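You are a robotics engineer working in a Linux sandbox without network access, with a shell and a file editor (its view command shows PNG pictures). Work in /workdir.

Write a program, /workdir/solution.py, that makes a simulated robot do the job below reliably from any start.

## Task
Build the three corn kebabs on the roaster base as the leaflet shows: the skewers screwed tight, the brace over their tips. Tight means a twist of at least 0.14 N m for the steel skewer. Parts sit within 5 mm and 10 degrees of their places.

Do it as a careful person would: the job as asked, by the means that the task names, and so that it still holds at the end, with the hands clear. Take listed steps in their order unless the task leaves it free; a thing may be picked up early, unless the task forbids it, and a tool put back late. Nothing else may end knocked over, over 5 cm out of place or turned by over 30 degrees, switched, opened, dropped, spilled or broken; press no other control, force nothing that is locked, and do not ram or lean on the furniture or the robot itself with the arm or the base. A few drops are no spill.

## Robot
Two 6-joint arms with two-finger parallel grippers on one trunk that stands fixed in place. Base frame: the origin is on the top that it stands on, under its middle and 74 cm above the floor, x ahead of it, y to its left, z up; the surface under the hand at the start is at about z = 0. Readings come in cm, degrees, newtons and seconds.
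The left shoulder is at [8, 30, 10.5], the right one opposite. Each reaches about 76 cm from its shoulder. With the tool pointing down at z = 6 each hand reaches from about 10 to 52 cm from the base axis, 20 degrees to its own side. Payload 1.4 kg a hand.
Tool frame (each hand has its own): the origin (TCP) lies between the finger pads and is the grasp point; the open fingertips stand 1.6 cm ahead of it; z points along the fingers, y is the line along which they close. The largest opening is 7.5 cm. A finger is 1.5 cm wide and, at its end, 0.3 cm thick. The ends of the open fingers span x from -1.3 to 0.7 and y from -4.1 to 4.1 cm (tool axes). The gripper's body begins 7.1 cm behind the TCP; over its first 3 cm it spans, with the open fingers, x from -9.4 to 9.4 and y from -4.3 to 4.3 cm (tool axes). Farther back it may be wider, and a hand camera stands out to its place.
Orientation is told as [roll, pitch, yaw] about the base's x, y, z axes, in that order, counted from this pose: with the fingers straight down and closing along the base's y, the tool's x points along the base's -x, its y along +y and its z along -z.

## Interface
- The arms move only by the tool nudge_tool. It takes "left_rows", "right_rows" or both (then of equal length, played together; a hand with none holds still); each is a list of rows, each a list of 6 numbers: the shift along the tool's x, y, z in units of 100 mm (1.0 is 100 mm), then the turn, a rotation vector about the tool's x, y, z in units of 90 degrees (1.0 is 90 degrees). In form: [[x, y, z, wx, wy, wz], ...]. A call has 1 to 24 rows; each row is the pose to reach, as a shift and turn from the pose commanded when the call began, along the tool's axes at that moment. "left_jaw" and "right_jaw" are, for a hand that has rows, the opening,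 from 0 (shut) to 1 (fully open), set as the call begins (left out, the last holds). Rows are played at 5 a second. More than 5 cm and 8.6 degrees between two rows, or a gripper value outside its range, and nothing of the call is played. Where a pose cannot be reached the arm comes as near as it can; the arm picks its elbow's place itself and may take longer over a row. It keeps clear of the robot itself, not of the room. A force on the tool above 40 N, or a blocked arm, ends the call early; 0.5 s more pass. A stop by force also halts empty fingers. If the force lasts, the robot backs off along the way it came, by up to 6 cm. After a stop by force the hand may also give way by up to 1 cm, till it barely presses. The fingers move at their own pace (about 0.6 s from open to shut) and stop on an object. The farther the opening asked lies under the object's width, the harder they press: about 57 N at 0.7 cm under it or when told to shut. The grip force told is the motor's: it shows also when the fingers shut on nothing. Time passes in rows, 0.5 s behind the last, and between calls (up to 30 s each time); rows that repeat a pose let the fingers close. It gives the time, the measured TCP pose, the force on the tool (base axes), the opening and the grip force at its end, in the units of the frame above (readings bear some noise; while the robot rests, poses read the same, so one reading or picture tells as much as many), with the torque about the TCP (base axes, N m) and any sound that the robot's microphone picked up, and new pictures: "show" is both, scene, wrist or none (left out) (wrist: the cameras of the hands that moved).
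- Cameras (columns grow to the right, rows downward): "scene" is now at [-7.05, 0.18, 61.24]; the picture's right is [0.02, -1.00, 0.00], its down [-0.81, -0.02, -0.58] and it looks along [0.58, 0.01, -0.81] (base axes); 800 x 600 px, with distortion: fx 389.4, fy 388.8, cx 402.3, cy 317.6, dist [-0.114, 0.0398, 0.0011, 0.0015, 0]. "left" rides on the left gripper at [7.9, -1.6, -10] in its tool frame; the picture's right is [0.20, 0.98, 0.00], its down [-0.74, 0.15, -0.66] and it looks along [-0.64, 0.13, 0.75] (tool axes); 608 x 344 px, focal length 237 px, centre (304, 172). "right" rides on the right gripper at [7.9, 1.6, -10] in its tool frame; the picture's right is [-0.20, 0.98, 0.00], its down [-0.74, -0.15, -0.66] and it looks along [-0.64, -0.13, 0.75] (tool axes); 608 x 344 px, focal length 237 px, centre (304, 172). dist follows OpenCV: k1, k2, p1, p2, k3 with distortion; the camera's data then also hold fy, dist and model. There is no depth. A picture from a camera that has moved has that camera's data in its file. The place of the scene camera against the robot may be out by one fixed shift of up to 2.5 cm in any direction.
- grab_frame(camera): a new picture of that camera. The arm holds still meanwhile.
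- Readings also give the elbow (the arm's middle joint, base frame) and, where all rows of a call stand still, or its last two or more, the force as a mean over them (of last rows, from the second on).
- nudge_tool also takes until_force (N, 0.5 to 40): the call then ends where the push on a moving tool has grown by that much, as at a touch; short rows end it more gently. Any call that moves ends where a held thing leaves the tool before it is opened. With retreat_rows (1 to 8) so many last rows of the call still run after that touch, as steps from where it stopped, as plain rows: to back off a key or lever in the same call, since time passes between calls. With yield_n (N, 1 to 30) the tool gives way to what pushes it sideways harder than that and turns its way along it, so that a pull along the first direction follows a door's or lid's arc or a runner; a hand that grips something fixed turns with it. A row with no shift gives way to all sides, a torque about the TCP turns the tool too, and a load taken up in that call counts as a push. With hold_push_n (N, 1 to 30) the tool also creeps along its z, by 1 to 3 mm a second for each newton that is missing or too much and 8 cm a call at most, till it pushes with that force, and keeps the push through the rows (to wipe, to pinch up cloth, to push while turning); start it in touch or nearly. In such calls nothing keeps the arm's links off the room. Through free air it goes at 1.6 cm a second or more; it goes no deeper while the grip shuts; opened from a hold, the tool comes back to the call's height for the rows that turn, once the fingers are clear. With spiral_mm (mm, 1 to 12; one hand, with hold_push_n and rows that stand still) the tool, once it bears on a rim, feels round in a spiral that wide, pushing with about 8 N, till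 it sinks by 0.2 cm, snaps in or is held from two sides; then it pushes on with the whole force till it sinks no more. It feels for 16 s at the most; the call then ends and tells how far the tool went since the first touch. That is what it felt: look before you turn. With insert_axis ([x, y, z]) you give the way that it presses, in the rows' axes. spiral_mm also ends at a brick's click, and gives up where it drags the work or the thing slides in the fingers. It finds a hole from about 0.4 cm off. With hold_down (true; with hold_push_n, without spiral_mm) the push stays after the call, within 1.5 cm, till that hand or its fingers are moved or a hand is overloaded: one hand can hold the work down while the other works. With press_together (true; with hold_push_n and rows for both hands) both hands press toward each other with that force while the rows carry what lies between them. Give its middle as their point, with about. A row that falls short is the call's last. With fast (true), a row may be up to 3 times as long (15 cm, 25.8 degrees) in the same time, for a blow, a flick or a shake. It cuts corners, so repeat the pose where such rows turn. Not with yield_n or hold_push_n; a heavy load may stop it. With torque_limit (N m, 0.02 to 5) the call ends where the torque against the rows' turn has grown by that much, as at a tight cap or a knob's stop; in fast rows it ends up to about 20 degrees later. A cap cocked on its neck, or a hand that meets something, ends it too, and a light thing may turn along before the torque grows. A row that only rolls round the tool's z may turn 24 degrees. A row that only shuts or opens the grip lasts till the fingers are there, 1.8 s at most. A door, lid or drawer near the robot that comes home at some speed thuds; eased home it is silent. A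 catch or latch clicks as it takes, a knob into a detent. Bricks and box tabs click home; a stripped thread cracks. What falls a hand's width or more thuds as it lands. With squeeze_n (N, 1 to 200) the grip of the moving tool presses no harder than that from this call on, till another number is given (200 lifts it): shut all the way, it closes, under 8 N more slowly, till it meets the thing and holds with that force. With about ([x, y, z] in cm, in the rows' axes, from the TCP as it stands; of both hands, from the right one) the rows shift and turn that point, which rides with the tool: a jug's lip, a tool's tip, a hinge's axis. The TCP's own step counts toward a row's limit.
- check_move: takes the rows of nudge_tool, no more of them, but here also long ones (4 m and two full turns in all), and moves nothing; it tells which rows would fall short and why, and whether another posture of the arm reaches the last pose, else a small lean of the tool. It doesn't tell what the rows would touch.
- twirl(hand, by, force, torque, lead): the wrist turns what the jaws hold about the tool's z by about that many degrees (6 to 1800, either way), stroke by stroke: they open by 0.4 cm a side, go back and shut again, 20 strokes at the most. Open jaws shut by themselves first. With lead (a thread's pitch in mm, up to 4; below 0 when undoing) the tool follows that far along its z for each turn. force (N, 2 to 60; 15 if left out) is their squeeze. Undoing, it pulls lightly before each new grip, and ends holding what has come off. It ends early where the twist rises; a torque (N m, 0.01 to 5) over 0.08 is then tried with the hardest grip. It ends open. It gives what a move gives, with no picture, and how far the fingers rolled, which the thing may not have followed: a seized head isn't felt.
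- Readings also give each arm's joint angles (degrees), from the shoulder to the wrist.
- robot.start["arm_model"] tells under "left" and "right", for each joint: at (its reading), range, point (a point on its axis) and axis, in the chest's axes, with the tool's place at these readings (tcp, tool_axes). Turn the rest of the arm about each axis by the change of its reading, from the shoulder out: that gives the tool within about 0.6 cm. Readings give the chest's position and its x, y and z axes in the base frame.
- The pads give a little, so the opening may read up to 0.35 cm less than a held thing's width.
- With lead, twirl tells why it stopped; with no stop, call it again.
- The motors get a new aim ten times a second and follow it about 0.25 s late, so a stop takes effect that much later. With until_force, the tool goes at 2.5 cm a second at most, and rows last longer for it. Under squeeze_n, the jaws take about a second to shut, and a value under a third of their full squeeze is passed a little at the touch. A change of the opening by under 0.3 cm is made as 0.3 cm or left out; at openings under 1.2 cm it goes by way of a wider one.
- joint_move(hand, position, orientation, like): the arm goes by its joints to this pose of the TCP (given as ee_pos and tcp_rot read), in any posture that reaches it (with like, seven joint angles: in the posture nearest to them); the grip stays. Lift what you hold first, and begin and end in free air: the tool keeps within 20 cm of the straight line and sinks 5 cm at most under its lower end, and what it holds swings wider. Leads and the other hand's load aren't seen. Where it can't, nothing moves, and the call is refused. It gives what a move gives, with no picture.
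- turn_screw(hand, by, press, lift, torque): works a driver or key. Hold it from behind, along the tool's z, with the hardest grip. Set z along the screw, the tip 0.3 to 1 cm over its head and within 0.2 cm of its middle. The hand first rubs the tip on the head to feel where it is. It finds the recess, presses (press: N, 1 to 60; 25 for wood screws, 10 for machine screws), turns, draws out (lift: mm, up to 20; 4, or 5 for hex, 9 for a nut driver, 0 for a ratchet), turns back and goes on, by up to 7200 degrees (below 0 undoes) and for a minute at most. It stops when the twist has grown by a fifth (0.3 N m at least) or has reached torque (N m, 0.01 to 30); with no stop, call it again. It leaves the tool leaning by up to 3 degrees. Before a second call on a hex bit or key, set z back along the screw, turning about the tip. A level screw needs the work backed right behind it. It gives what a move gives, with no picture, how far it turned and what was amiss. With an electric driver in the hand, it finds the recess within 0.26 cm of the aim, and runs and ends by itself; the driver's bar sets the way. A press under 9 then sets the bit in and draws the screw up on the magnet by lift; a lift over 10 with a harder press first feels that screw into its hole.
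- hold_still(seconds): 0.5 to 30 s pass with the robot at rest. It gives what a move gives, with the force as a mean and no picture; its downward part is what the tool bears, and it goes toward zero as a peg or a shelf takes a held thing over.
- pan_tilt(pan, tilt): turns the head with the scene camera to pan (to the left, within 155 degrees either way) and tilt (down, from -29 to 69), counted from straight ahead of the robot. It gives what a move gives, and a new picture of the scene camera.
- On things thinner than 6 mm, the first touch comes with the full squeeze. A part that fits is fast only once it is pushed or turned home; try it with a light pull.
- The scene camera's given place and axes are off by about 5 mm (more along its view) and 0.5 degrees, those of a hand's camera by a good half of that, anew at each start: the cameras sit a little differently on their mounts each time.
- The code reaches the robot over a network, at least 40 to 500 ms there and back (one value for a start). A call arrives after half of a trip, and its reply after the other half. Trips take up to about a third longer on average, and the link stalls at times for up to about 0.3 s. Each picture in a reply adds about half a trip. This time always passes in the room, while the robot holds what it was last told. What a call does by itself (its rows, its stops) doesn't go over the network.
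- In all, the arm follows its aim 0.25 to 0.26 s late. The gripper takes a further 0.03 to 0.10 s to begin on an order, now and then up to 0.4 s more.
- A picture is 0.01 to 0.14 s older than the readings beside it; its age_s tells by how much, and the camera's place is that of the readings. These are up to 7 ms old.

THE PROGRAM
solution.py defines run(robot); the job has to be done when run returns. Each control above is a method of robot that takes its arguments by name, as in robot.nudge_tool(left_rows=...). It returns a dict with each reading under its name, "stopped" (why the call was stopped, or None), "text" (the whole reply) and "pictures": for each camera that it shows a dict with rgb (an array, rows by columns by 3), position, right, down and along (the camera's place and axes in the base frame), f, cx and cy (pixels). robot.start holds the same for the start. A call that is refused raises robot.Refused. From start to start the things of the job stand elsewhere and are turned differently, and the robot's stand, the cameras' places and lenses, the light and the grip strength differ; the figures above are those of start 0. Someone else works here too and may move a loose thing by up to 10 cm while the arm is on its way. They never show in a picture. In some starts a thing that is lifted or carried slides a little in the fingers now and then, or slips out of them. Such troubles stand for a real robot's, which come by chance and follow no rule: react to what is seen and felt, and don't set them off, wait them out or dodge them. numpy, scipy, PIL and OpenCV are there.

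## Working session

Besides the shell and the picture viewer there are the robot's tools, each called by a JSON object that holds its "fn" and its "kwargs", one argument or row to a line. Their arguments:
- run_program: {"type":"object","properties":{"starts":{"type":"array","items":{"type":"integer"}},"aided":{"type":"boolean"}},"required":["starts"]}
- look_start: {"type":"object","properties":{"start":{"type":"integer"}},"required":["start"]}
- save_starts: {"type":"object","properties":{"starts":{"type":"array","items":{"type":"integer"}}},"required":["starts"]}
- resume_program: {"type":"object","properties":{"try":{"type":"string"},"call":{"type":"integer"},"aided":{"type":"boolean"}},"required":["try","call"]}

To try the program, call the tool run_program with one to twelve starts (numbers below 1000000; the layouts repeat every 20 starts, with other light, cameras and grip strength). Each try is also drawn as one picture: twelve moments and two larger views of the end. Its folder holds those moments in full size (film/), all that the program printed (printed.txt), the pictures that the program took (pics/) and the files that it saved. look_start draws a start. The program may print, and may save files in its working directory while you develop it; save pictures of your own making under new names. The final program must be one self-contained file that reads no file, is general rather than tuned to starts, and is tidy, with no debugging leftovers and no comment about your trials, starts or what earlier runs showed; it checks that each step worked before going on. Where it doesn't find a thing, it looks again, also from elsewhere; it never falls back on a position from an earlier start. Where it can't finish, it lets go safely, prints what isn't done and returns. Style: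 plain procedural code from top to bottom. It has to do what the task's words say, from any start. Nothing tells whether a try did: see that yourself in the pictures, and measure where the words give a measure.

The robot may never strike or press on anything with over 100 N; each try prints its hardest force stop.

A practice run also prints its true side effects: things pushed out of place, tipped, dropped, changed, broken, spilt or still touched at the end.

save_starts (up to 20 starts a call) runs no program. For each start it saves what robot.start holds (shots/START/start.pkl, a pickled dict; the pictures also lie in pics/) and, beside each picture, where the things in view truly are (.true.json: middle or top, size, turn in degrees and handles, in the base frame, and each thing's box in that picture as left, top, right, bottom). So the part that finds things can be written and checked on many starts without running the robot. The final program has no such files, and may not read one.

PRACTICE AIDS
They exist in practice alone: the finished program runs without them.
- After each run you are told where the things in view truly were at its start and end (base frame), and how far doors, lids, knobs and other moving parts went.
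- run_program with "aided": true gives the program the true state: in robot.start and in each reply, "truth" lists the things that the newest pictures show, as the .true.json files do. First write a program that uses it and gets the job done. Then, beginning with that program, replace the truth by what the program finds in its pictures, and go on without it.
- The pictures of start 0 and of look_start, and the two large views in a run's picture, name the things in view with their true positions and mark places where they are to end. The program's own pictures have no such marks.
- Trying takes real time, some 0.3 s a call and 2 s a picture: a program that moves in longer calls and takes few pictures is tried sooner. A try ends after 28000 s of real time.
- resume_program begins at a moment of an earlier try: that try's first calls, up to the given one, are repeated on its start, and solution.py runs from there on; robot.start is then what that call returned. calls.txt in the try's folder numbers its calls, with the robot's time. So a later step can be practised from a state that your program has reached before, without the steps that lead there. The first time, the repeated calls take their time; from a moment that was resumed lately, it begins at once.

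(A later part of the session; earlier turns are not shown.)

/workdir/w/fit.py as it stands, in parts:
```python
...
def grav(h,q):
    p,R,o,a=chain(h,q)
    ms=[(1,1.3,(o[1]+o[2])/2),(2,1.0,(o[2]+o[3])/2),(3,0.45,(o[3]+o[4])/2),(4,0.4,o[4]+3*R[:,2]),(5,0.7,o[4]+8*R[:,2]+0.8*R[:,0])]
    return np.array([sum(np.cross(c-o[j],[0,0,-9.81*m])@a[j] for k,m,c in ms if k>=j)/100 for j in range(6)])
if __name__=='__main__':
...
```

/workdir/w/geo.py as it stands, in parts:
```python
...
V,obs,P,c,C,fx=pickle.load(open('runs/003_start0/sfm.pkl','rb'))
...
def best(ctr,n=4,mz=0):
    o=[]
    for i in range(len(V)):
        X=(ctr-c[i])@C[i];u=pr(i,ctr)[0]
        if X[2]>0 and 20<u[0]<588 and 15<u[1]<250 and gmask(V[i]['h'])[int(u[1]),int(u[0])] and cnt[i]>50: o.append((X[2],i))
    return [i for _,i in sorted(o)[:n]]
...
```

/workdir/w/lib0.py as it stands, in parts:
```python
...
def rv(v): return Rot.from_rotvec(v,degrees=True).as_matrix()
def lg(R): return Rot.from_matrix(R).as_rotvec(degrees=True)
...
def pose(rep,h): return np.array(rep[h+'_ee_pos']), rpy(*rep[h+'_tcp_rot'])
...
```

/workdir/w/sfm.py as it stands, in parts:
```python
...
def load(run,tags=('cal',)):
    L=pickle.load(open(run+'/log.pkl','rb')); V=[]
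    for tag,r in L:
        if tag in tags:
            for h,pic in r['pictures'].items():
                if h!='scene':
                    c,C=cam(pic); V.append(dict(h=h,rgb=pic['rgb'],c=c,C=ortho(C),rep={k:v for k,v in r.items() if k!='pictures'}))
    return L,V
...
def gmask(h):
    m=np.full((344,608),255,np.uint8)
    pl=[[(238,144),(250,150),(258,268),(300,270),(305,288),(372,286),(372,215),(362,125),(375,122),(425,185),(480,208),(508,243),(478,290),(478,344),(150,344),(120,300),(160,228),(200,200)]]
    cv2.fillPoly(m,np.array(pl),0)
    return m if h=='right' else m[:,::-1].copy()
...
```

View /workdir/w/o.png

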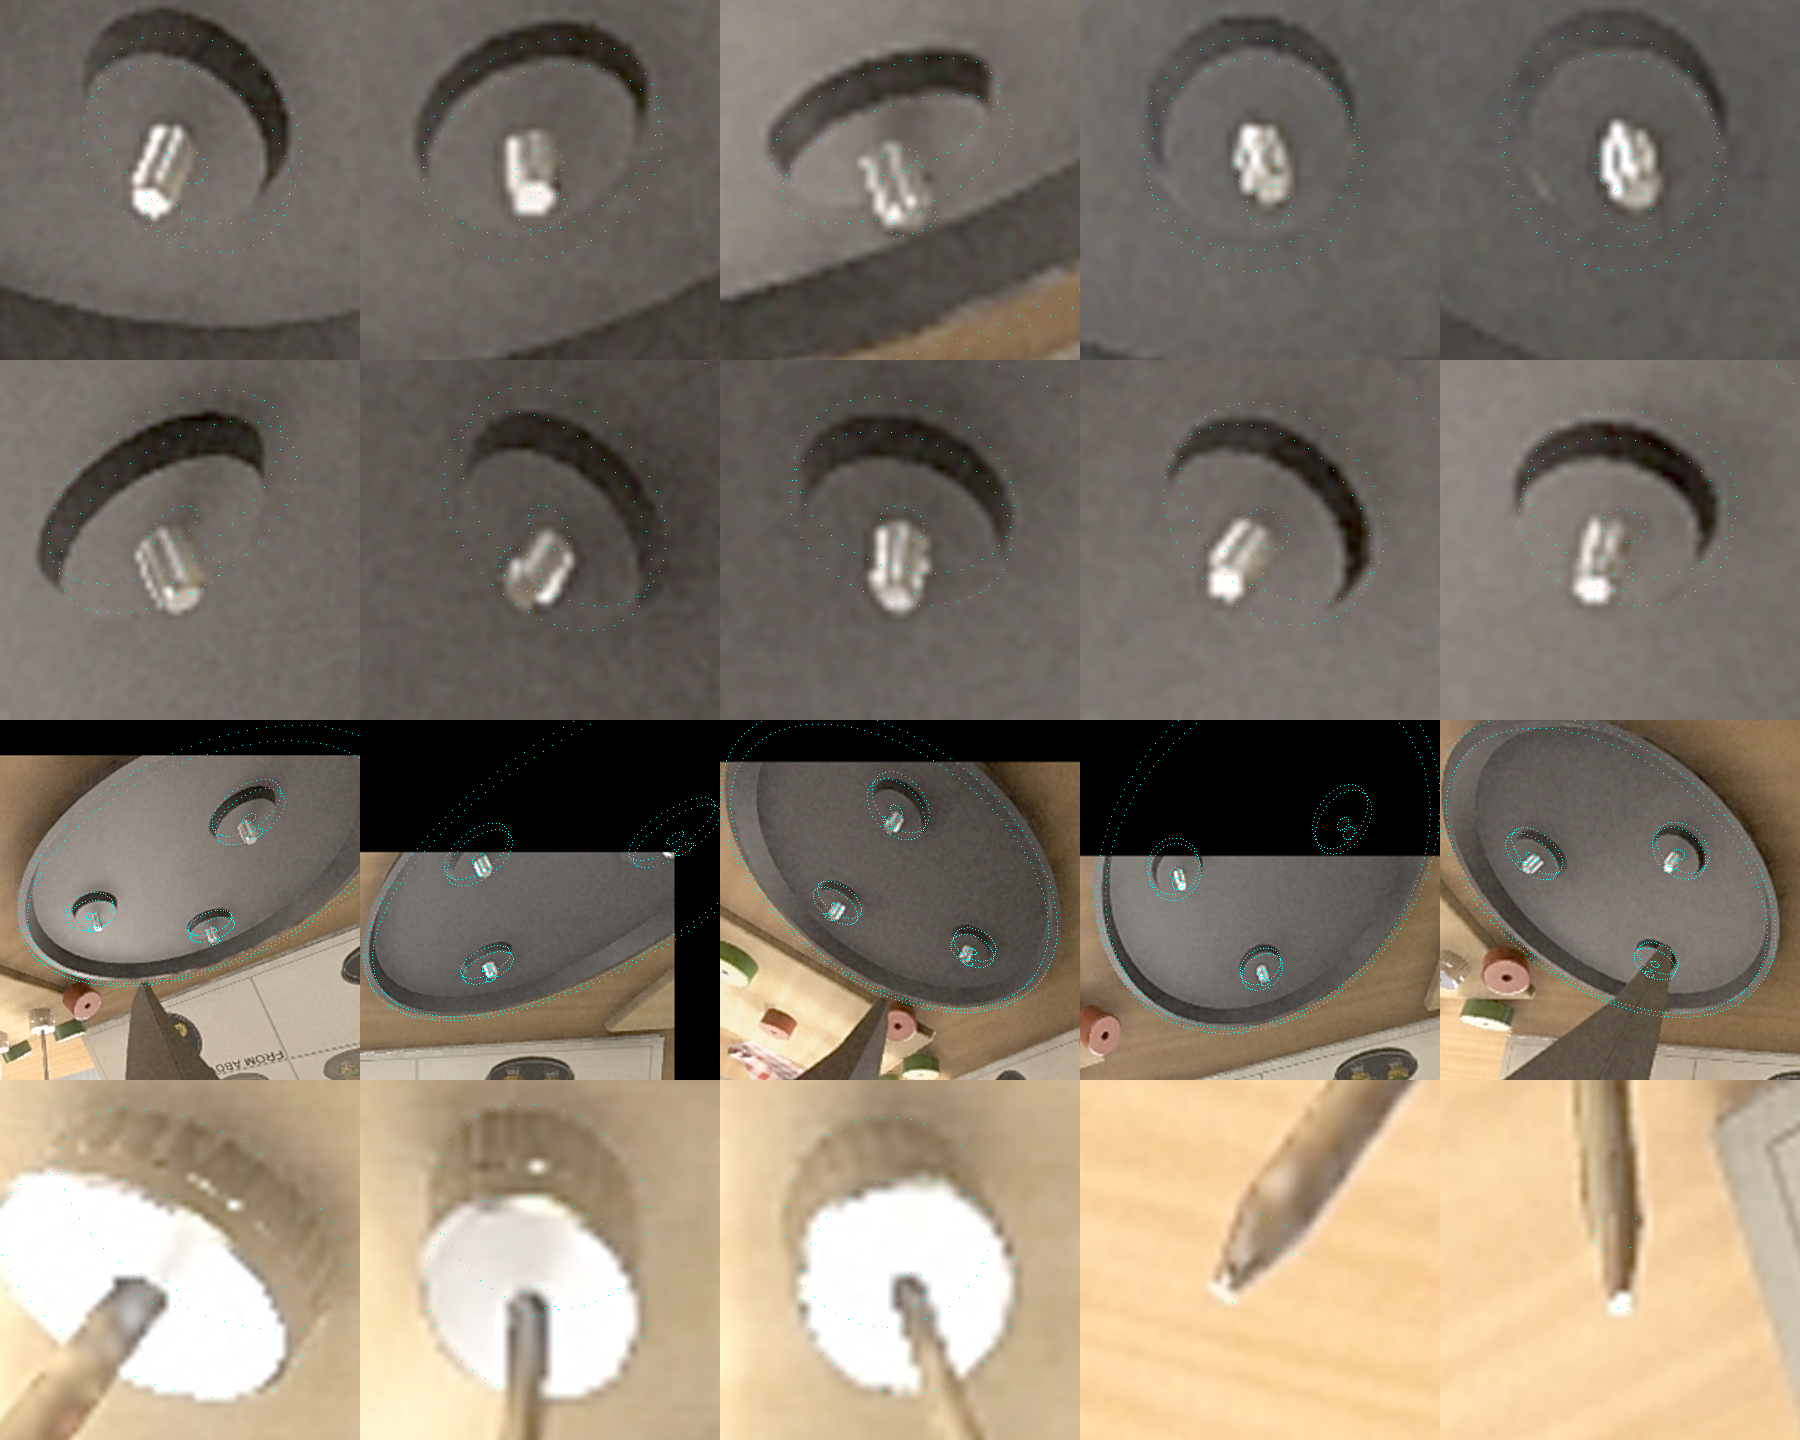

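```bash
cd /workdir; cat > w/efit.py <<'E'
UP=np.array([0,0,1.])
def unit(v): return v/np.linalg.norm(v,axis=-1,keepdims=True)
def proj(v,P):
    X=(np.asarray(P)-v['eye'])@v['axes']
    return X[...,:2]/np.maximum(X[...,2:],0.5)*v['f']+v['mid']
def arc(c,ax,r,eye,part,n=24):
    """part: 'all','near','far'"""
    d=eye-c; a=d-ax*(d@ax); D=np.linalg.norm(a); a=a/D; b=np.cross(ax,a)
    lim=np.arccos(min(r/D,0.99))
    t={'all':np.linspace(-np.pi,np.pi,2*n,endpoint=False),'near':np.linspace(-lim,lim,n)*0.9,'far':np.pi+np.linspace(-1,1,n)*(np.pi-lim)*0.95}[part]
    return c+r*(np.cos(t)[:,None]*a+np.sin(t)[:,None]*b)
def flanks(c,ax,r,z0,z1,eye,n=6):
    b=unit(np.cross(ax,eye-c)); t=np.linspace(z0,z1,n)[:,None]
    return [c+ax*t+s*r*b for s in (1,-1)]
def edges(v,curves,span):
    uv=[proj(v,c) for c in curves]
    nr=[unit(np.gradient(u,axis=0)[:,::-1]*[1,-1]+1e-9) for u in uv]
    U=np.vstack(uv);N=np.vstack(nr);s=np.arange(-span-1,span+1.01,0.5)
    G=(U[:,None]+s[None,:,None]*N[:,None]).astype(np.float32)
    prof=cv2.remap(v['img'],G[...,0],G[...,1],cv2.INTER_LINEAR,borderMode=cv2.BORDER_REPLICATE)
    ok=cv2.remap(v['free'],G[...,0],G[...,1],cv2.INTER_NEAREST).min(1)>0
    d=prof[:,2:]-prof[:,:-2];k=0
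    for u in uv:
        d[k:k+len(u)]=cv2.blur(d[k:k+len(u)],(1,3),borderType=cv2.BORDER_REPLICATE);k+=len(u)
    g=np.linalg.norm(d,axis=2);s=s[1:-1]
    pk=(g[:,1:-1]>=g[:,2:])&(g[:,1:-1]>=g[:,:-2])
    sc=pk*np.sqrt(g[:,1:-1])*np.exp(-0.5*(s[1:-1]/span)**2);j=sc.argmax(1)+1;I=np.arange(len(g))
    a,b,c=g[I,j-1],g[I,j],g[I,j+1]
    off=s[j]+0.25*np.clip((a-c)/(a-2*b+c-1e-6),-2,2)
    w=ok*pk.any(1)*np.clip((b-3)/12,0,1)
    return U+off[:,None]*N,N,w
def fit(views,model,x0,sd,spans=(5,3,2,1.5,1.5)):
    x0=np.array(x0,float);x=x0.copy();sd=np.array(sd,float)
    pts=lambda x:np.vstack([proj(v,np.vstack(model(x,v['eye']))) for v in views])
    for span in spans:
        E=[edges(v,model(x,v['eye']),span) for v in views]
        T,N,w=(np.concatenate(a) for a in zip(*E));U=pts(x)
        J=np.array([((pts(x+e)-U)*N).sum(1)*100 for e in np.diag(sd)*0.01]).T
        r=((T-U)*N).sum(1);d=np.zeros(len(x))
        for k in range(4):
            W=w/(1+((r-J@d)/(span/3))**2)
            d=np.linalg.solve((J.T*W)@J+np.eye(len(x)),(J.T*W)@r-(x-x0)/sd)
        x=x+d*sd
    return x,(w*(abs(r-J@d)<0.8)).mean()
def overlay(v,curves,size=300,pad=1.3,gam=0.7):
    U=proj(v,np.vstack(curves));u=(U.min(0)+U.max(0))/2;s=size/((U.max(0)-U.min(0)).max()*pad)
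    M=np.array([[s,0,size/2-u[0]*s],[0,s,size/2-u[1]*s]])
    im=cv2.warpAffine(v['rgb'][...,::-1],M,(size,size),flags=cv2.INTER_CUBIC);im=((im/255.)**gam*255).astype(np.uint8)
    for p in (U-u)*s+size/2: cv2.circle(im,(int(round(p[0])),int(round(p[1]))),1,(255,0,255),-1)
    return im
E
cat > w/geo2.py <<'E'
exec(open('w/geo.py').read().split("if __name__")[0]); exec(open('w/efit.py').read())
W=[dict(rgb=v['rgb'],img=cv2.GaussianBlur(v['rgb'].astype(np.float32),(0,0),0.5),eye=c[i],axes=C[i],f=F,mid=PP-.5,free=gmask(v['h'])) for i,v in enumerate(V)]
ims=[]
def go(name,ctr,m,x0,sd,n=10,ns=2):
    vs=[W[i] for i in best(np.array(ctr,float),n)];x,q=fit(vs,m,x0,sd,(4,3,2,2,1.5,1.5,1.5));print(name,x.round(3),round(q,2))
    ims.extend(overlay(v,m(x,v['eye'])) for v in vs[:ns]);return x
np.set_printoptions(precision=3)
def boss(x,e):
    o=np.r_[x[:2],0];return [arc(o+UP*x[2],UP,x[3],e,'near'),arc(o+UP*x[4],UP,x[3],e,'near'),arc(o+UP*x[5],UP,x[6],e,'far',8)]+flanks(o,UP,x[6],x[4]+.1,x[5]-.2,e,5)
B=np.array([32.3,-0.3,0]);S=[]
for a in np.radians([-1,119,239]):
    s=B+5.4*np.array([np.cos(a),np.sin(a),0]);S.append(go('boss',s,boss,[s[0],s[1],.5,1.4,1.1,2.1,.3],[.3]*7)[:2])
S=np.array(S);print(S.mean(0),np.linalg.norm(S-S.mean(0),axis=1))
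def rim(x,e):
    o=np.r_[x[:2],0];return [arc(o+UP*x[2],UP,x[3],e,'far',60),arc(o+UP*x[2],UP,x[4],e,'all',60),arc(o+UP*x[5],UP,x[6],e,'far',60)]
go('rim',B,rim,[32.3,-.3,2.3,9.9,9.4,.5,8.8],[.3]*7)
def nut(x,e):
    o=np.r_[x[:2],0];return [arc(o+UP*x[2],UP,x[3],e,'all',16),arc(o+UP*1.2,UP,x[4],e,'near',12)]+flanks(o,UP,x[5],4,13,e,20)
go('nut',[38.1,-18.4,2],nut,[38.1,-18.4,3,1.3,1.3,.2],[.2]*6)
def rnd(x,e):
    o=np.r_[x[:2],0];return [arc(o+UP*x[2],UP,x[3],e,'all',16),arc(o+UP*1.2,UP,x[4],e,'near',16),arc(o+UP*x[2],UP,x[5],e,'all',6)]
go('zuc',[24.8,-19.4,2],rnd,[24.8,-19.4,3,2,2,.35],[.2]*6)
go('sau',[30.4,-26.6,2],rnd,[30.4,-26.6,3.2,1.6,1.6,.35],[.2]*6)
go('corn',[30.7,25.7,2],rnd,[30.7,25.7,3.4,2.1,2.2,.35],[.2]*6)
def br(x,e):
    o=np.r_[x[:2],1.2];cs=[]
    for k in range(3):
        a=np.radians(x[2]+120*k);p=o+x[3]*np.array([np.cos(a),np.sin(a),0])+UP*x[4];cs+=[arc(p,UP,x[5],e,'all',6),arc(p,UP,x[6],e,'all',10)]
    return cs+[arc(o+UP*x[7],UP,x[8],e,'far',10)]+flanks(o,UP,x[8],2.6,3.6,e)+flanks(o,UP,x[9],.8,1.9,e)
go('brace',[44.6,28.6,2],br,[44.6,28.6,13,5.4,.3,.3,.9,4,1,.6],[.4,.4,5]+[.2]*7,ns=2)
while len(ims)%6: ims.append(ims[0]*0)
cv2.imwrite('w/o.png',np.vstack([np.hstack(ims[i:i+6]) for i in range(0,len(ims),6)]))
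E
time python3 w/geo2.py
```

```text
Traceback (most recent call last):
  File "/workdir/w/geo2.py", line 1, in <module>
    exec(open('w/geo.py').read().split("if __name__")[0]); exec(open('w/efit.py').read())
    ~~~~^^^^^^^^^^^^^^^^^^^^^^^^^^^^^^^^^^^^^^^^^^^^^^^^^
  File "<string>", line 1
    exec(open('w/sfm.py').read().split("
                                       ^
SyntaxError: unterminated string literal (detected at line 1)

real	0m0.043s
user	0m0.030s
sys	0m0.011s
```

View /workdir/w/o.png

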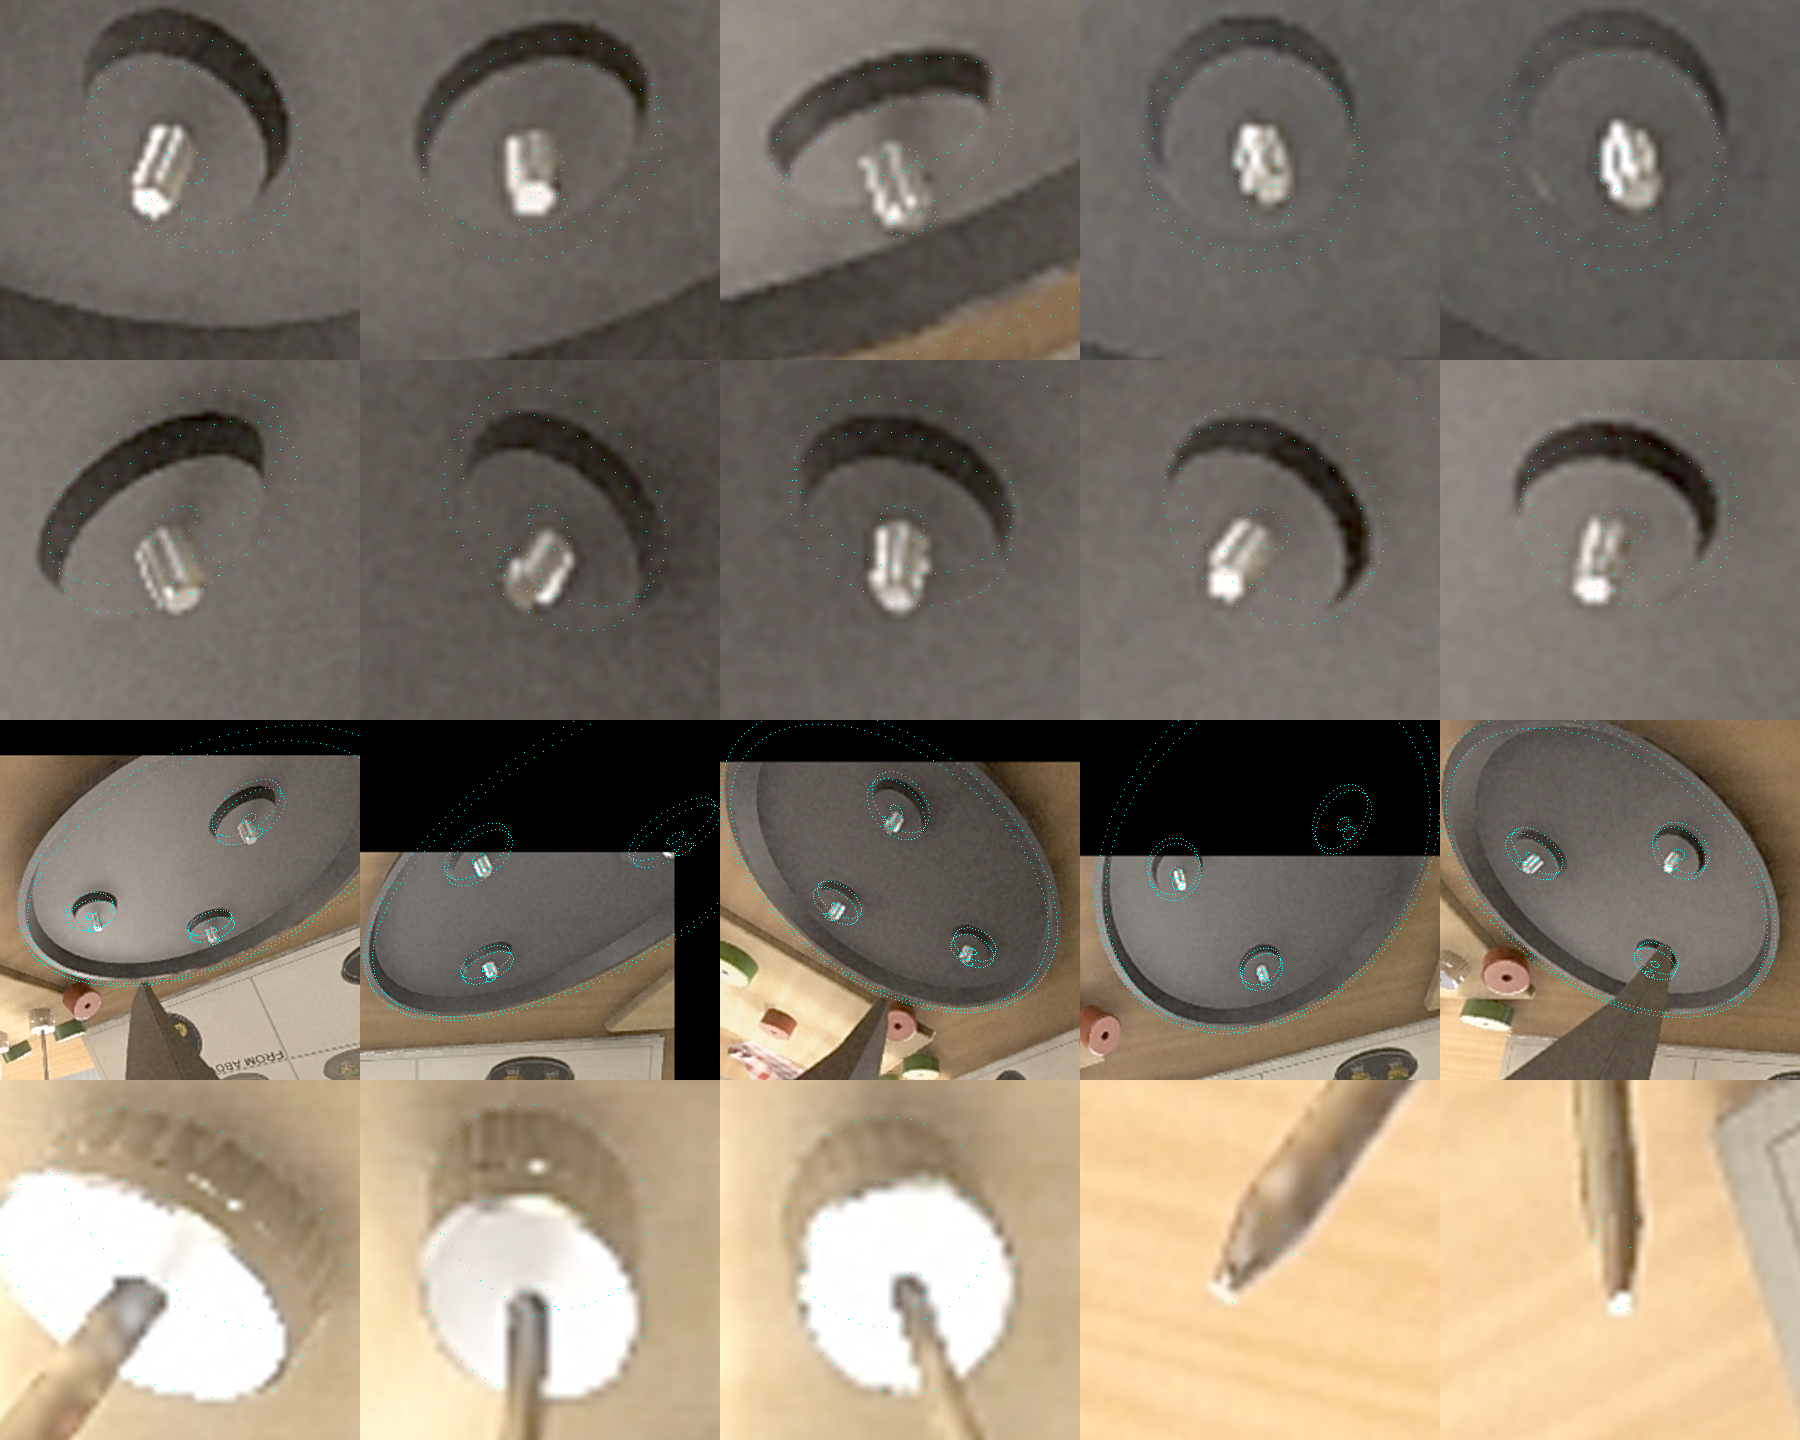

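```bash
cd /workdir; sed -i '1s/.split("if __name__")\[0\]/.rsplit("if __name__",1)[0]/' w/geo2.py; time python3 w/geo2.py
```

```text
boss [37.484 -0.424  0.423  1.375  1.256  2.129  0.309] 0.86
boss [29.805  4.243  0.385  1.356  1.246  2.121  0.314] 0.86
boss [29.646 -4.791  0.433  1.391  1.26   2.079  0.332] 0.88
[32.312 -0.324] [5.173 5.21  5.202]
rim [32.314 -0.317  1.748  9.995  9.532  0.557  8.997] 0.61
nut [ 38.062 -18.449   3.109   1.241   1.263   0.229] 0.81
zuc [ 24.805 -19.489   2.941   1.867   1.934   0.31 ] 0.91
sau [ 30.401 -26.596   3.209   1.468   1.525   0.334] 0.92
corn [30.693 25.65   3.229  2.278  2.058  0.273] 0.65
brace [44.57  28.499 12.672  5.179  0.331  0.366  1.048  3.846  1.187  0.695] 0.74
real	0m2.358s
user	0m2.174s
sys	0m0.299s
```

View /workdir/w/o.png

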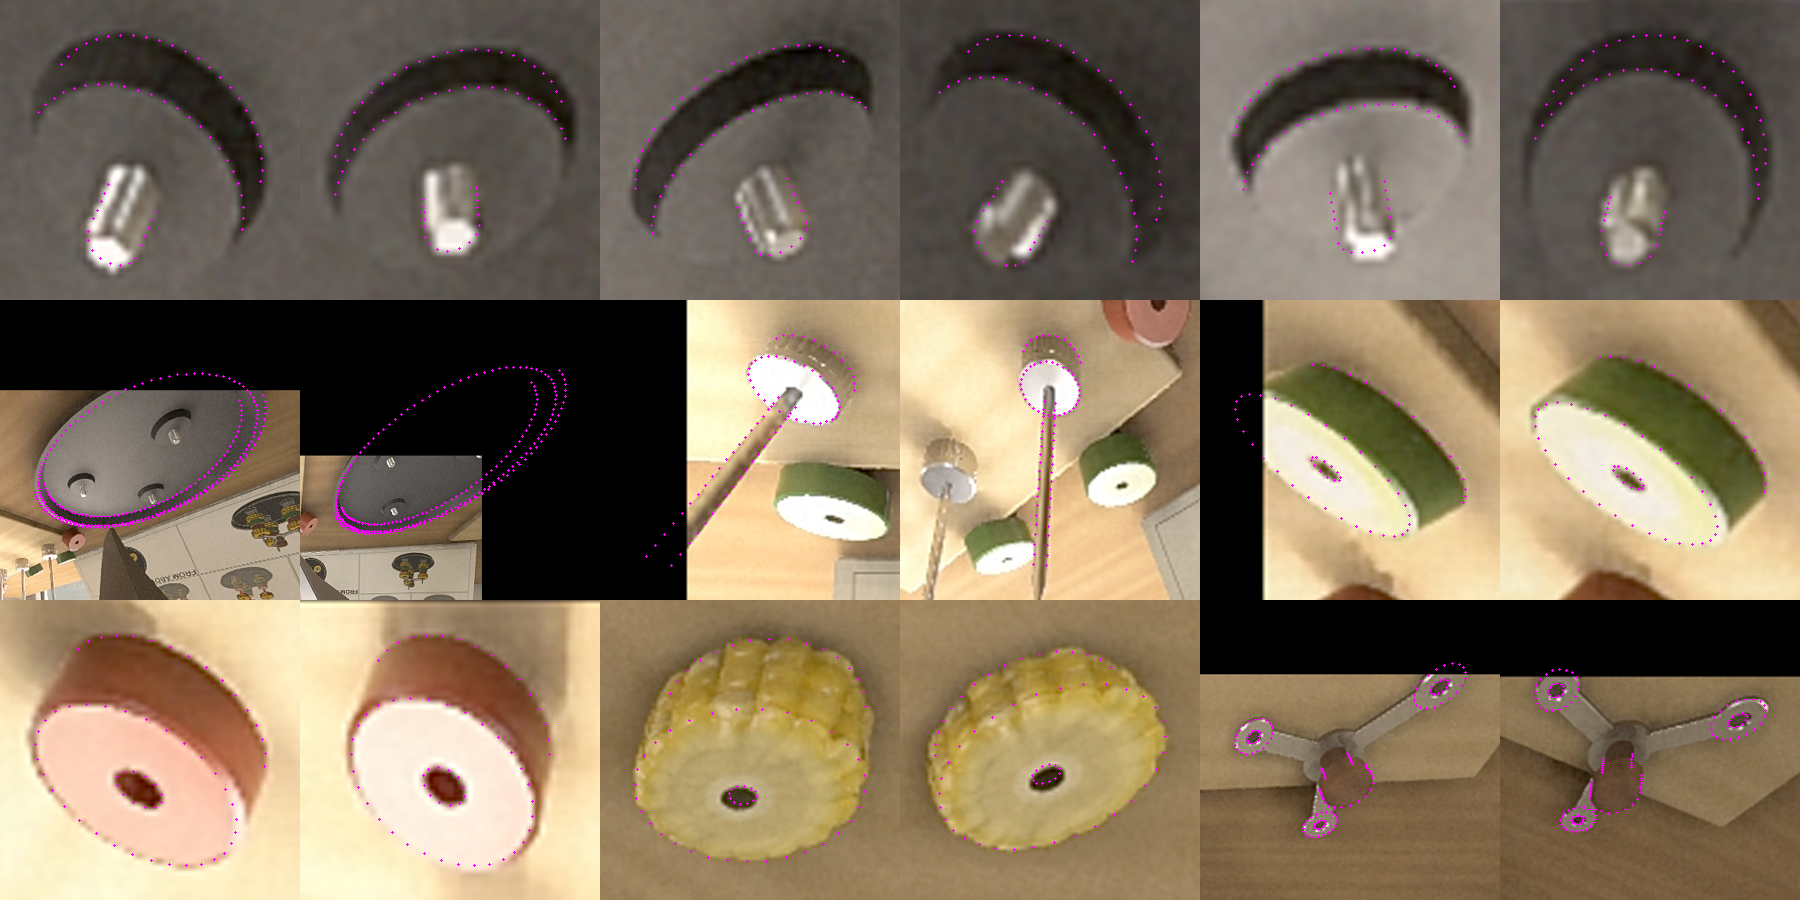

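```bash
cd /workdir
python3 - <<'E'
import cv2,numpy as np,pickle
L=pickle.load(open('runs/003_start0/log.pkl','rb'))
A=np.array([r['pictures']['right']['rgb'] for t,r in L if t=='cal' and 'right' in r['pictures']])
m=np.median(A,0).astype(np.uint8)[110:344,110:520,::-1];m=((m/255.)**.6*255).astype(np.uint8)
m=cv2.resize(m,None,fx=4,fy=4,interpolation=cv2.INTER_CUBIC)
for x in range(120,520,20): cv2.putText(m,str(x),((x-110)*4-12,12),0,.4,(0,0,255));cv2.line(m,((x-110)*4,14),((x-110)*4,24),(0,0,255))
for y in range(120,344,20): cv2.putText(m,str(y),(0,(y-110)*4+4),0,.4,(0,0,255))
cv2.imwrite('w/o.png',m)
E
```

```text
(no output)
```

View /workdir/w/o.png

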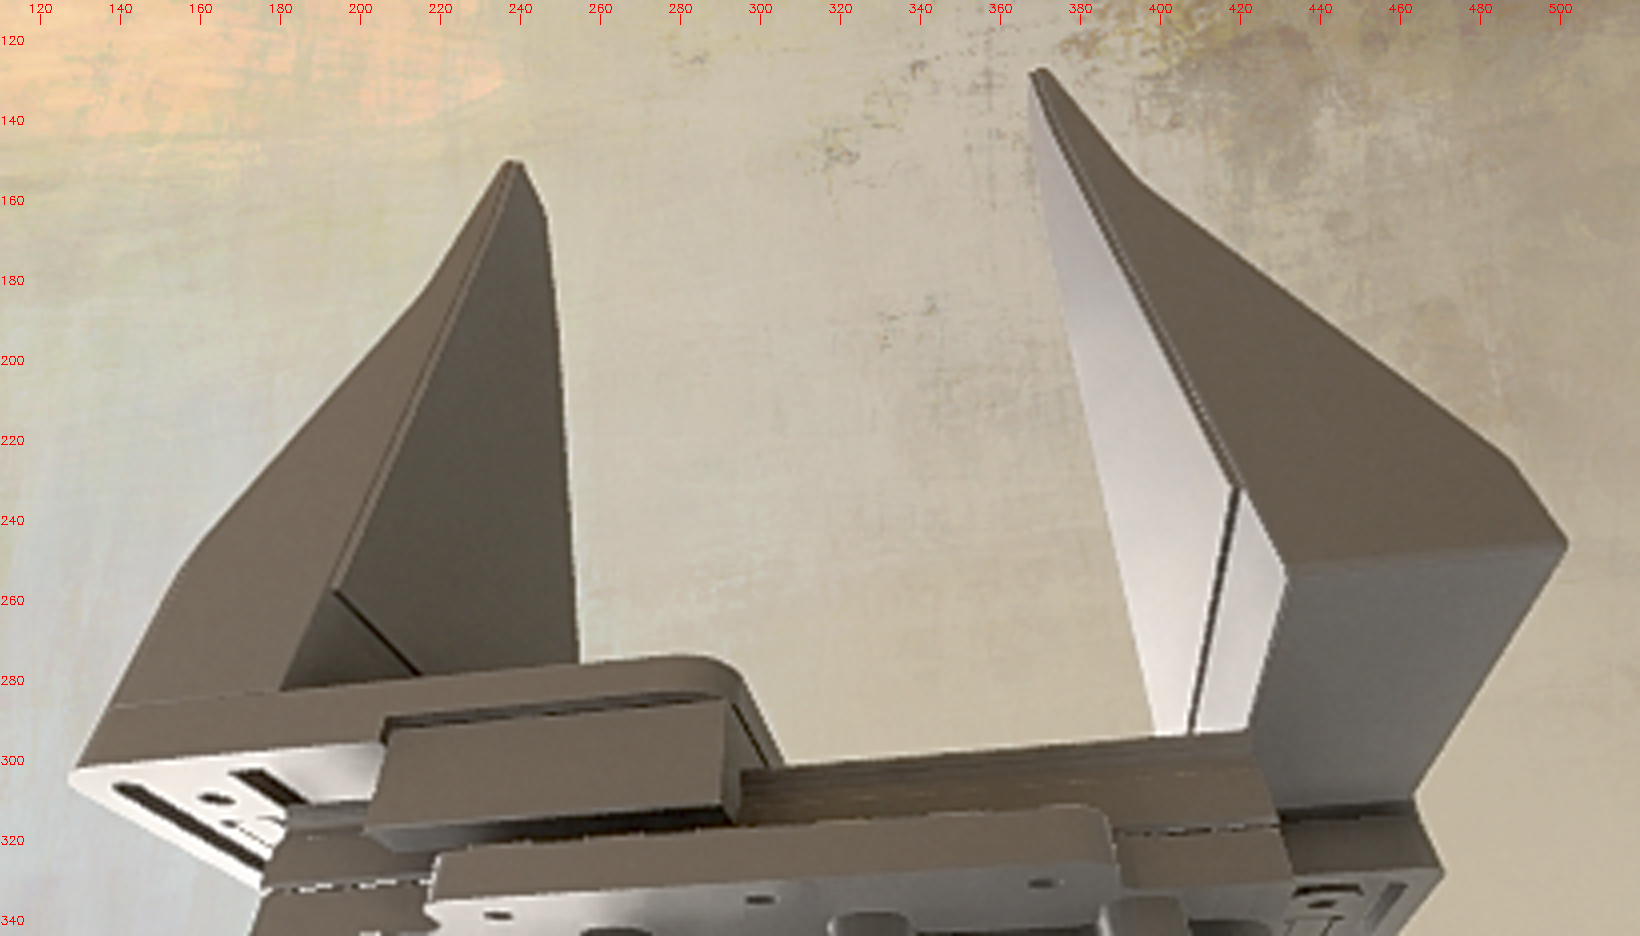

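```bash
cd /workdir; cat >> w/efit.py <<'E'
def tensor(v,blur):
    key=('T',blur)
    if key not in v:
        gx=cv2.Sobel(v['img'],cv2.CV_32F,1,0)/8;gy=cv2.Sobel(v['img'],cv2.CV_32F,0,1)/8
        T=np.dstack([(gx*gx).sum(2),(gx*gy).sum(2),(gy*gy).sum(2)])
        m=T[...,0]+T[...,2]
        v[key]=cv2.GaussianBlur(np.dstack([T[...,0]-T[...,2],2*T[...,1]])*((v['free']>0)/(m+60))[...,None].astype(np.float32),(0,0),blur)
    return v[key]
def scores(views,model,x0,D,blur=1.0):
    x0=np.array(x0,float);tot=0
    for v in views:
        uv=[proj(v,c) for c in model(x0,v['eye'])];U=np.vstack(uv)
        t=np.vstack([unit(np.gradient(u,axis=0)+1e-9) for u in uv])
        use=np.where(D.any(0))[0]
        J=np.array([(proj(v,np.vstack(model(x0+0.01*np.eye(len(x0))[k],v['eye'])))-U).ravel()*100 for k in use])
        G=(U+(D[:,use]@J).reshape(len(D),-1,2)).astype(np.float32)
        T=cv2.remap(tensor(v,blur),G[...,0],G[...,1],cv2.INTER_LINEAR)
        tot=tot+(T[...,0]*(t[:,1]**2-t[:,0]**2)-T[...,1]*2*t[:,0]*t[:,1]).mean(1)
    return tot/len(views)
def grid(*ax): return np.stack(np.meshgrid(*[np.arange(-a[0],a[0]+1e-6,a[1]) if a else [0] for a in ax],indexing='ij'),-1).reshape(-1,len(ax))
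def search(views,model,x0,D,blur=1.0):
    s=scores(views,model,x0,D,blur);return x0+D[s.argmax()],s.max()
E
cat > w/fing.py <<'E'
exec(open('w/lib0.py').read()); exec(open('w/efit.py').read())
np.set_printoptions(precision=3)
S=[0,1,2,4,5,6,7,8,9,10,11,12,13,14,15,16,17,18,19]
V=[]
for s in S:
    r=pickle.load(open(f'shots/{s}/start.pkl','rb'))
    for h in ('right','left'):
        pic=r['pictures'][h];p,R=pose(r,h);C=np.array([pic['right'],pic['down'],pic['along']]).T
        V.append(dict(h=h,w=r[h+'_width'],rgb=pic['rgb'],img=cv2.GaussianBlur(pic['rgb'].astype(np.float32),(0,0),0.5),e=R.T@(pic['position']-p),C=R.T@C,f=237.3,mid=np.array([303.5,171.5]),free=np.ones((344,608),np.uint8)))
for h in ('right','left'):
    vs=[v for v in V if v['h']==h];e=np.mean([v['e'] for v in vs],0);u,_,vt=np.linalg.svd(np.mean([v['C'] for v in vs],0))
    print(h,e,(u@vt).T,lg(u@vt),np.mean([v['w'] for v in vs]),np.std([v['w'] for v in vs]))
    for v in vs: v['eye']=e;v['axes']=u@vt
v=V[0]
def bp(u,k,val):
    d=v['axes']@np.r_[(np.array(u)-.5-v['mid'])/v['f'],1];return v['eye']+d*(val-v['eye'][k])/d[k]
segs=[((235,153),(217,181),0,.7),((213,186),(160,245),0,.7),((153,255),(129,299),0,.7),((247,168),(254,272),1,-3.75),((222,277.5),(278,274),0,.7),
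((373,130),(392,152),0,.7),((398,158),(484,222),0,.7),((489,227),(500,243),0,.7),((369,148),(398,290),1,3.75),((312,301),(392,294),0,-.3)]
X=np.array([[bp(a,k,t),bp(b,k,t)] for a,b,k,t in segs]);
def model(X):
    t=np.linspace(0,1,14)[:,None]
    def m(x,eye): 
        R=rv(x[3:6]);return [(a+(b-a)*t-eye-x[:3])@R+eye for a,b in X]
    return m
for it in range(4):
    M=[];Q=[]
    for v in V:
        x,q=search([v],model(X),np.zeros(6),grid((.9,.06),(.9,.06),(.9,.06),0,0,0),1.5)
        x,q=fit([v],model(X),x,[.3,.3,.3,.3,.3,.3],(4,3,2,1.5));M.append(x);Q.append(q)
    M=np.array(M);Q=np.array(Q);ok=Q>np.percentile(Q,20)
    print(Q.round(2),M[0::2].mean(0),M[1::2].mean(0),M[ok].std(0))
    W=[dict(v,eye=v['eye']+m[:3],axes=rv(m[3:])@v['axes']) for v,m,o in zip(V,M,ok) if o]
    t=np.linspace(0,1,14)[:,None]
    for k in range(len(X)):
        sd=np.full((2,3),.3);sd[:,segs[k][2]]=.05 if segs[k][2] else .15
        x,q=fit(W,lambda x,e:[x[:3]+(x[3:]-x[:3])*t],X[k].ravel(),sd.ravel()*.3,(5,3,2,1.5));X[k]=x.reshape(2,3)
    X-=M[ok].mean(0)[:3]
print(X.reshape(-1,6).round(2).tolist());print(M[:2])
cv2.imwrite('w/o.png',np.hstack([overlay(v,model(X)(m,v['eye']),500,1.05) for v,m in list(zip(V,M))[6:9]]))
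E
time python3 w/fing.py
```

```text
right [  7.853   1.634 -10.044] [[-0.203  0.979  0.   ]
 [-0.739 -0.153 -0.657]
 [-0.643 -0.133  0.754]] [-29.499 -36.244  96.816] 7.498947368421054 0.007177990366834507
left [ 7.87  -1.625 -9.979] [[ 0.203  0.979 -0.   ]
 [-0.739  0.153 -0.657]
 [-0.643  0.133  0.754]] [-34.348 -27.956  74.701] 7.498947368421054 0.007177990366834507
[0.84 0.59 0.8  0.48 0.86 0.65 0.86 0.57 0.83 0.6  0.86 0.65 0.85 0.55 0.85 0.53 0.9  0.46 0.89 0.5  0.87 0.57 0.86 0.61 0.87 0.53 0.83 0.47 0.86 0.5  0.87 0.56 0.89 0.5  0.89 0.51 0.87 0.5 ] [-0.162 -0.057  0.16  -0.108 -0.138  0.011] [-0.303  0.134  0.057  0.015 -0.085  0.032] [0.28  0.179 0.316 0.16  0.261 0.069]
[0.95 0.54 0.88 0.57 0.96 0.51 0.96 0.58 0.91 0.61 1.   0.59 0.95 0.57 0.97 0.55 1.   0.54 0.99 0.59 0.97 0.63 0.93 0.57 0.97 0.56 0.98 0.58 0.93 0.52 1.   0.57 0.99 0.52 0.95 0.57 0.94 0.48] [ 0.032 -0.056  0.028 -0.114 -0.113  0.031] [-0.194  0.146  0.155  0.132  0.058 -0.007] [0.272 0.221 0.299 0.195 0.297 0.068]
[0.94 0.49 0.86 0.53 0.96 0.55 0.95 0.62 0.91 0.59 1.   0.47 0.95 0.6  0.98 0.5  0.99 0.57 1.   0.66 0.97 0.62 0.93 0.59 0.96 0.54 0.99 0.57 0.94 0.52 1.   0.64 1.   0.53 0.95 0.55 0.94 0.5 ] [ 0.083 -0.076 -0.065 -0.115 -0.096  0.036] [-0.124  0.128  0.053  0.2   -0.021 -0.046] [0.266 0.217 0.268 0.194 0.23  0.07 ]
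[0.94 0.52 0.86 0.55 0.95 0.59 0.95 0.66 0.91 0.58 1.   0.6  0.96 0.62 0.97 0.51 0.99 0.57 1.   0.66 0.96 0.64 0.93 0.59 0.96 0.54 0.98 0.6  0.94 0.54 1.   0.65 1.   0.52 0.95 0.59 0.94 0.54] [ 0.085 -0.075 -0.086 -0.112 -0.08   0.044] [-0.125  0.127  0.055  0.221 -0.032 -0.067] [0.268 0.223 0.294 0.195 0.219 0.081]
[[0.97, -3.94, 0.74, 0.99, -4.32, -1.53], [0.98, -4.45, -1.87, 1.07, -5.67, -5.02], [0.87, -5.99, -5.39, 0.84, -6.04, -7.01], [-0.52, -3.77, 1.04, -4.04, -3.74, -3.9], [0.88, -2.68, -6.59, 0.85, -0.73, -6.59], [0.91, 3.88, 0.65, 0.92, 4.25, -1.43], [1.06, 4.29, -1.96, 0.99, 5.91, -5.65], [0.83, 6.05, -5.86, 0.86, 6.02, -6.42], [-1.0, 3.67, 1.46, -4.96, 3.73, -5.11], [0.02, 0.18, -7.2, -0.0, 2.73, -7.19]]
[[ 0.258 -0.05  -0.199 -0.045 -0.182  0.025]
 [ 0.482  0.04  -0.79  -0.021 -0.111 -0.029]]
real	0m14.215s
user	0m23.650s
sys	0m3.232s
```

```bash
cd /workdir; python3 - <<'E'
s=open('w/fing.py').read()
s=s.replace("v=V[0]\n","""for v in V:
    if v['h']=='left':
        Mi=np.diag([1.,-1,1]);v['eye']=Mi@v['eye'];v['axes']=Mi@v['axes']@np.diag([-1.,1,1]);v['img']=v['img'][:,::-1].copy();v['rgb']=v['rgb'][:,::-1].copy()
v=V[0]
""").replace("range(4)","range(6)").replace("print(Q.round(2),","print(Q.min(),Q.mean(),")
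open('w/fing.py','w').write(s)
E
time python3 w/fing.py
```

```text
right [  7.853   1.634 -10.044] [[-0.203  0.979  0.   ]
 [-0.739 -0.153 -0.657]
 [-0.643 -0.133  0.754]] [-29.499 -36.244  96.816] 7.498947368421054 0.007177990366834507
left [ 7.87  -1.625 -9.979] [[ 0.203  0.979 -0.   ]
 [-0.739  0.153 -0.657]
 [-0.643  0.133  0.754]] [-34.348 -27.956  74.701] 7.498947368421054 0.007177990366834507
0.71990514 0.8350649 [-0.162 -0.057  0.16  -0.108 -0.138  0.011] [-0.311 -0.181  0.178 -0.072 -0.216  0.011] [0.278 0.204 0.274 0.134 0.13  0.052]
0.87475556 0.94771546 [ 0.03   0.036  0.017 -0.107 -0.093  0.02 ] [-0.119 -0.082  0.035 -0.033 -0.17   0.037] [0.301 0.174 0.286 0.117 0.147 0.057]
0.869928 0.9457051 [ 0.051  0.085  0.004 -0.099 -0.065  0.02 ] [-0.097 -0.034  0.022 -0.026 -0.147  0.035] [0.29  0.185 0.278 0.12  0.148 0.053]
0.8693208 0.94453734 [ 0.032  0.071  0.017 -0.093 -0.043  0.012] [-0.116 -0.048  0.035 -0.019 -0.125  0.028] [0.29  0.186 0.281 0.121 0.147 0.048]
0.8692978 0.945087 [ 0.038  0.072  0.008 -0.084 -0.025  0.011] [-0.109 -0.047  0.027 -0.011 -0.111  0.025] [0.29  0.186 0.281 0.122 0.146 0.048]
0.8687317 0.945023 [ 0.038  0.072  0.009 -0.077 -0.011  0.01 ] [-0.108 -0.048  0.028 -0.006 -0.098  0.022] [0.29  0.187 0.281 0.122 0.147 0.048]
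[[0.93, -3.8, 0.82, 0.91, -4.22, -1.43], [0.93, -4.31, -1.78, 0.93, -5.64, -4.9], [0.89, -5.78, -5.32, 0.89, -5.78, -6.94], [-0.54, -3.62, 1.12, -4.14, -3.62, -3.77], [0.83, -2.52, -6.51, 0.82, -0.58, -6.51], [0.9, 4.02, 0.72, 0.91, 4.39, -1.35], [0.89, 4.55, -1.83, 0.93, 6.08, -5.56], [0.89, 6.15, -5.75, 0.91, 6.13, -6.31], [-0.97, 3.81, 1.51, -4.92, 3.87, -5.07], [-0.01, 0.34, -7.12, -0.0, 2.88, -7.12]]
[[ 0.207  0.103 -0.105  0.003 -0.091  0.011]
 [ 0.241 -0.019 -0.179 -0.071  0.16   0.068]]
real	0m19.662s
user	0m32.859s
sys	0m4.546s
```

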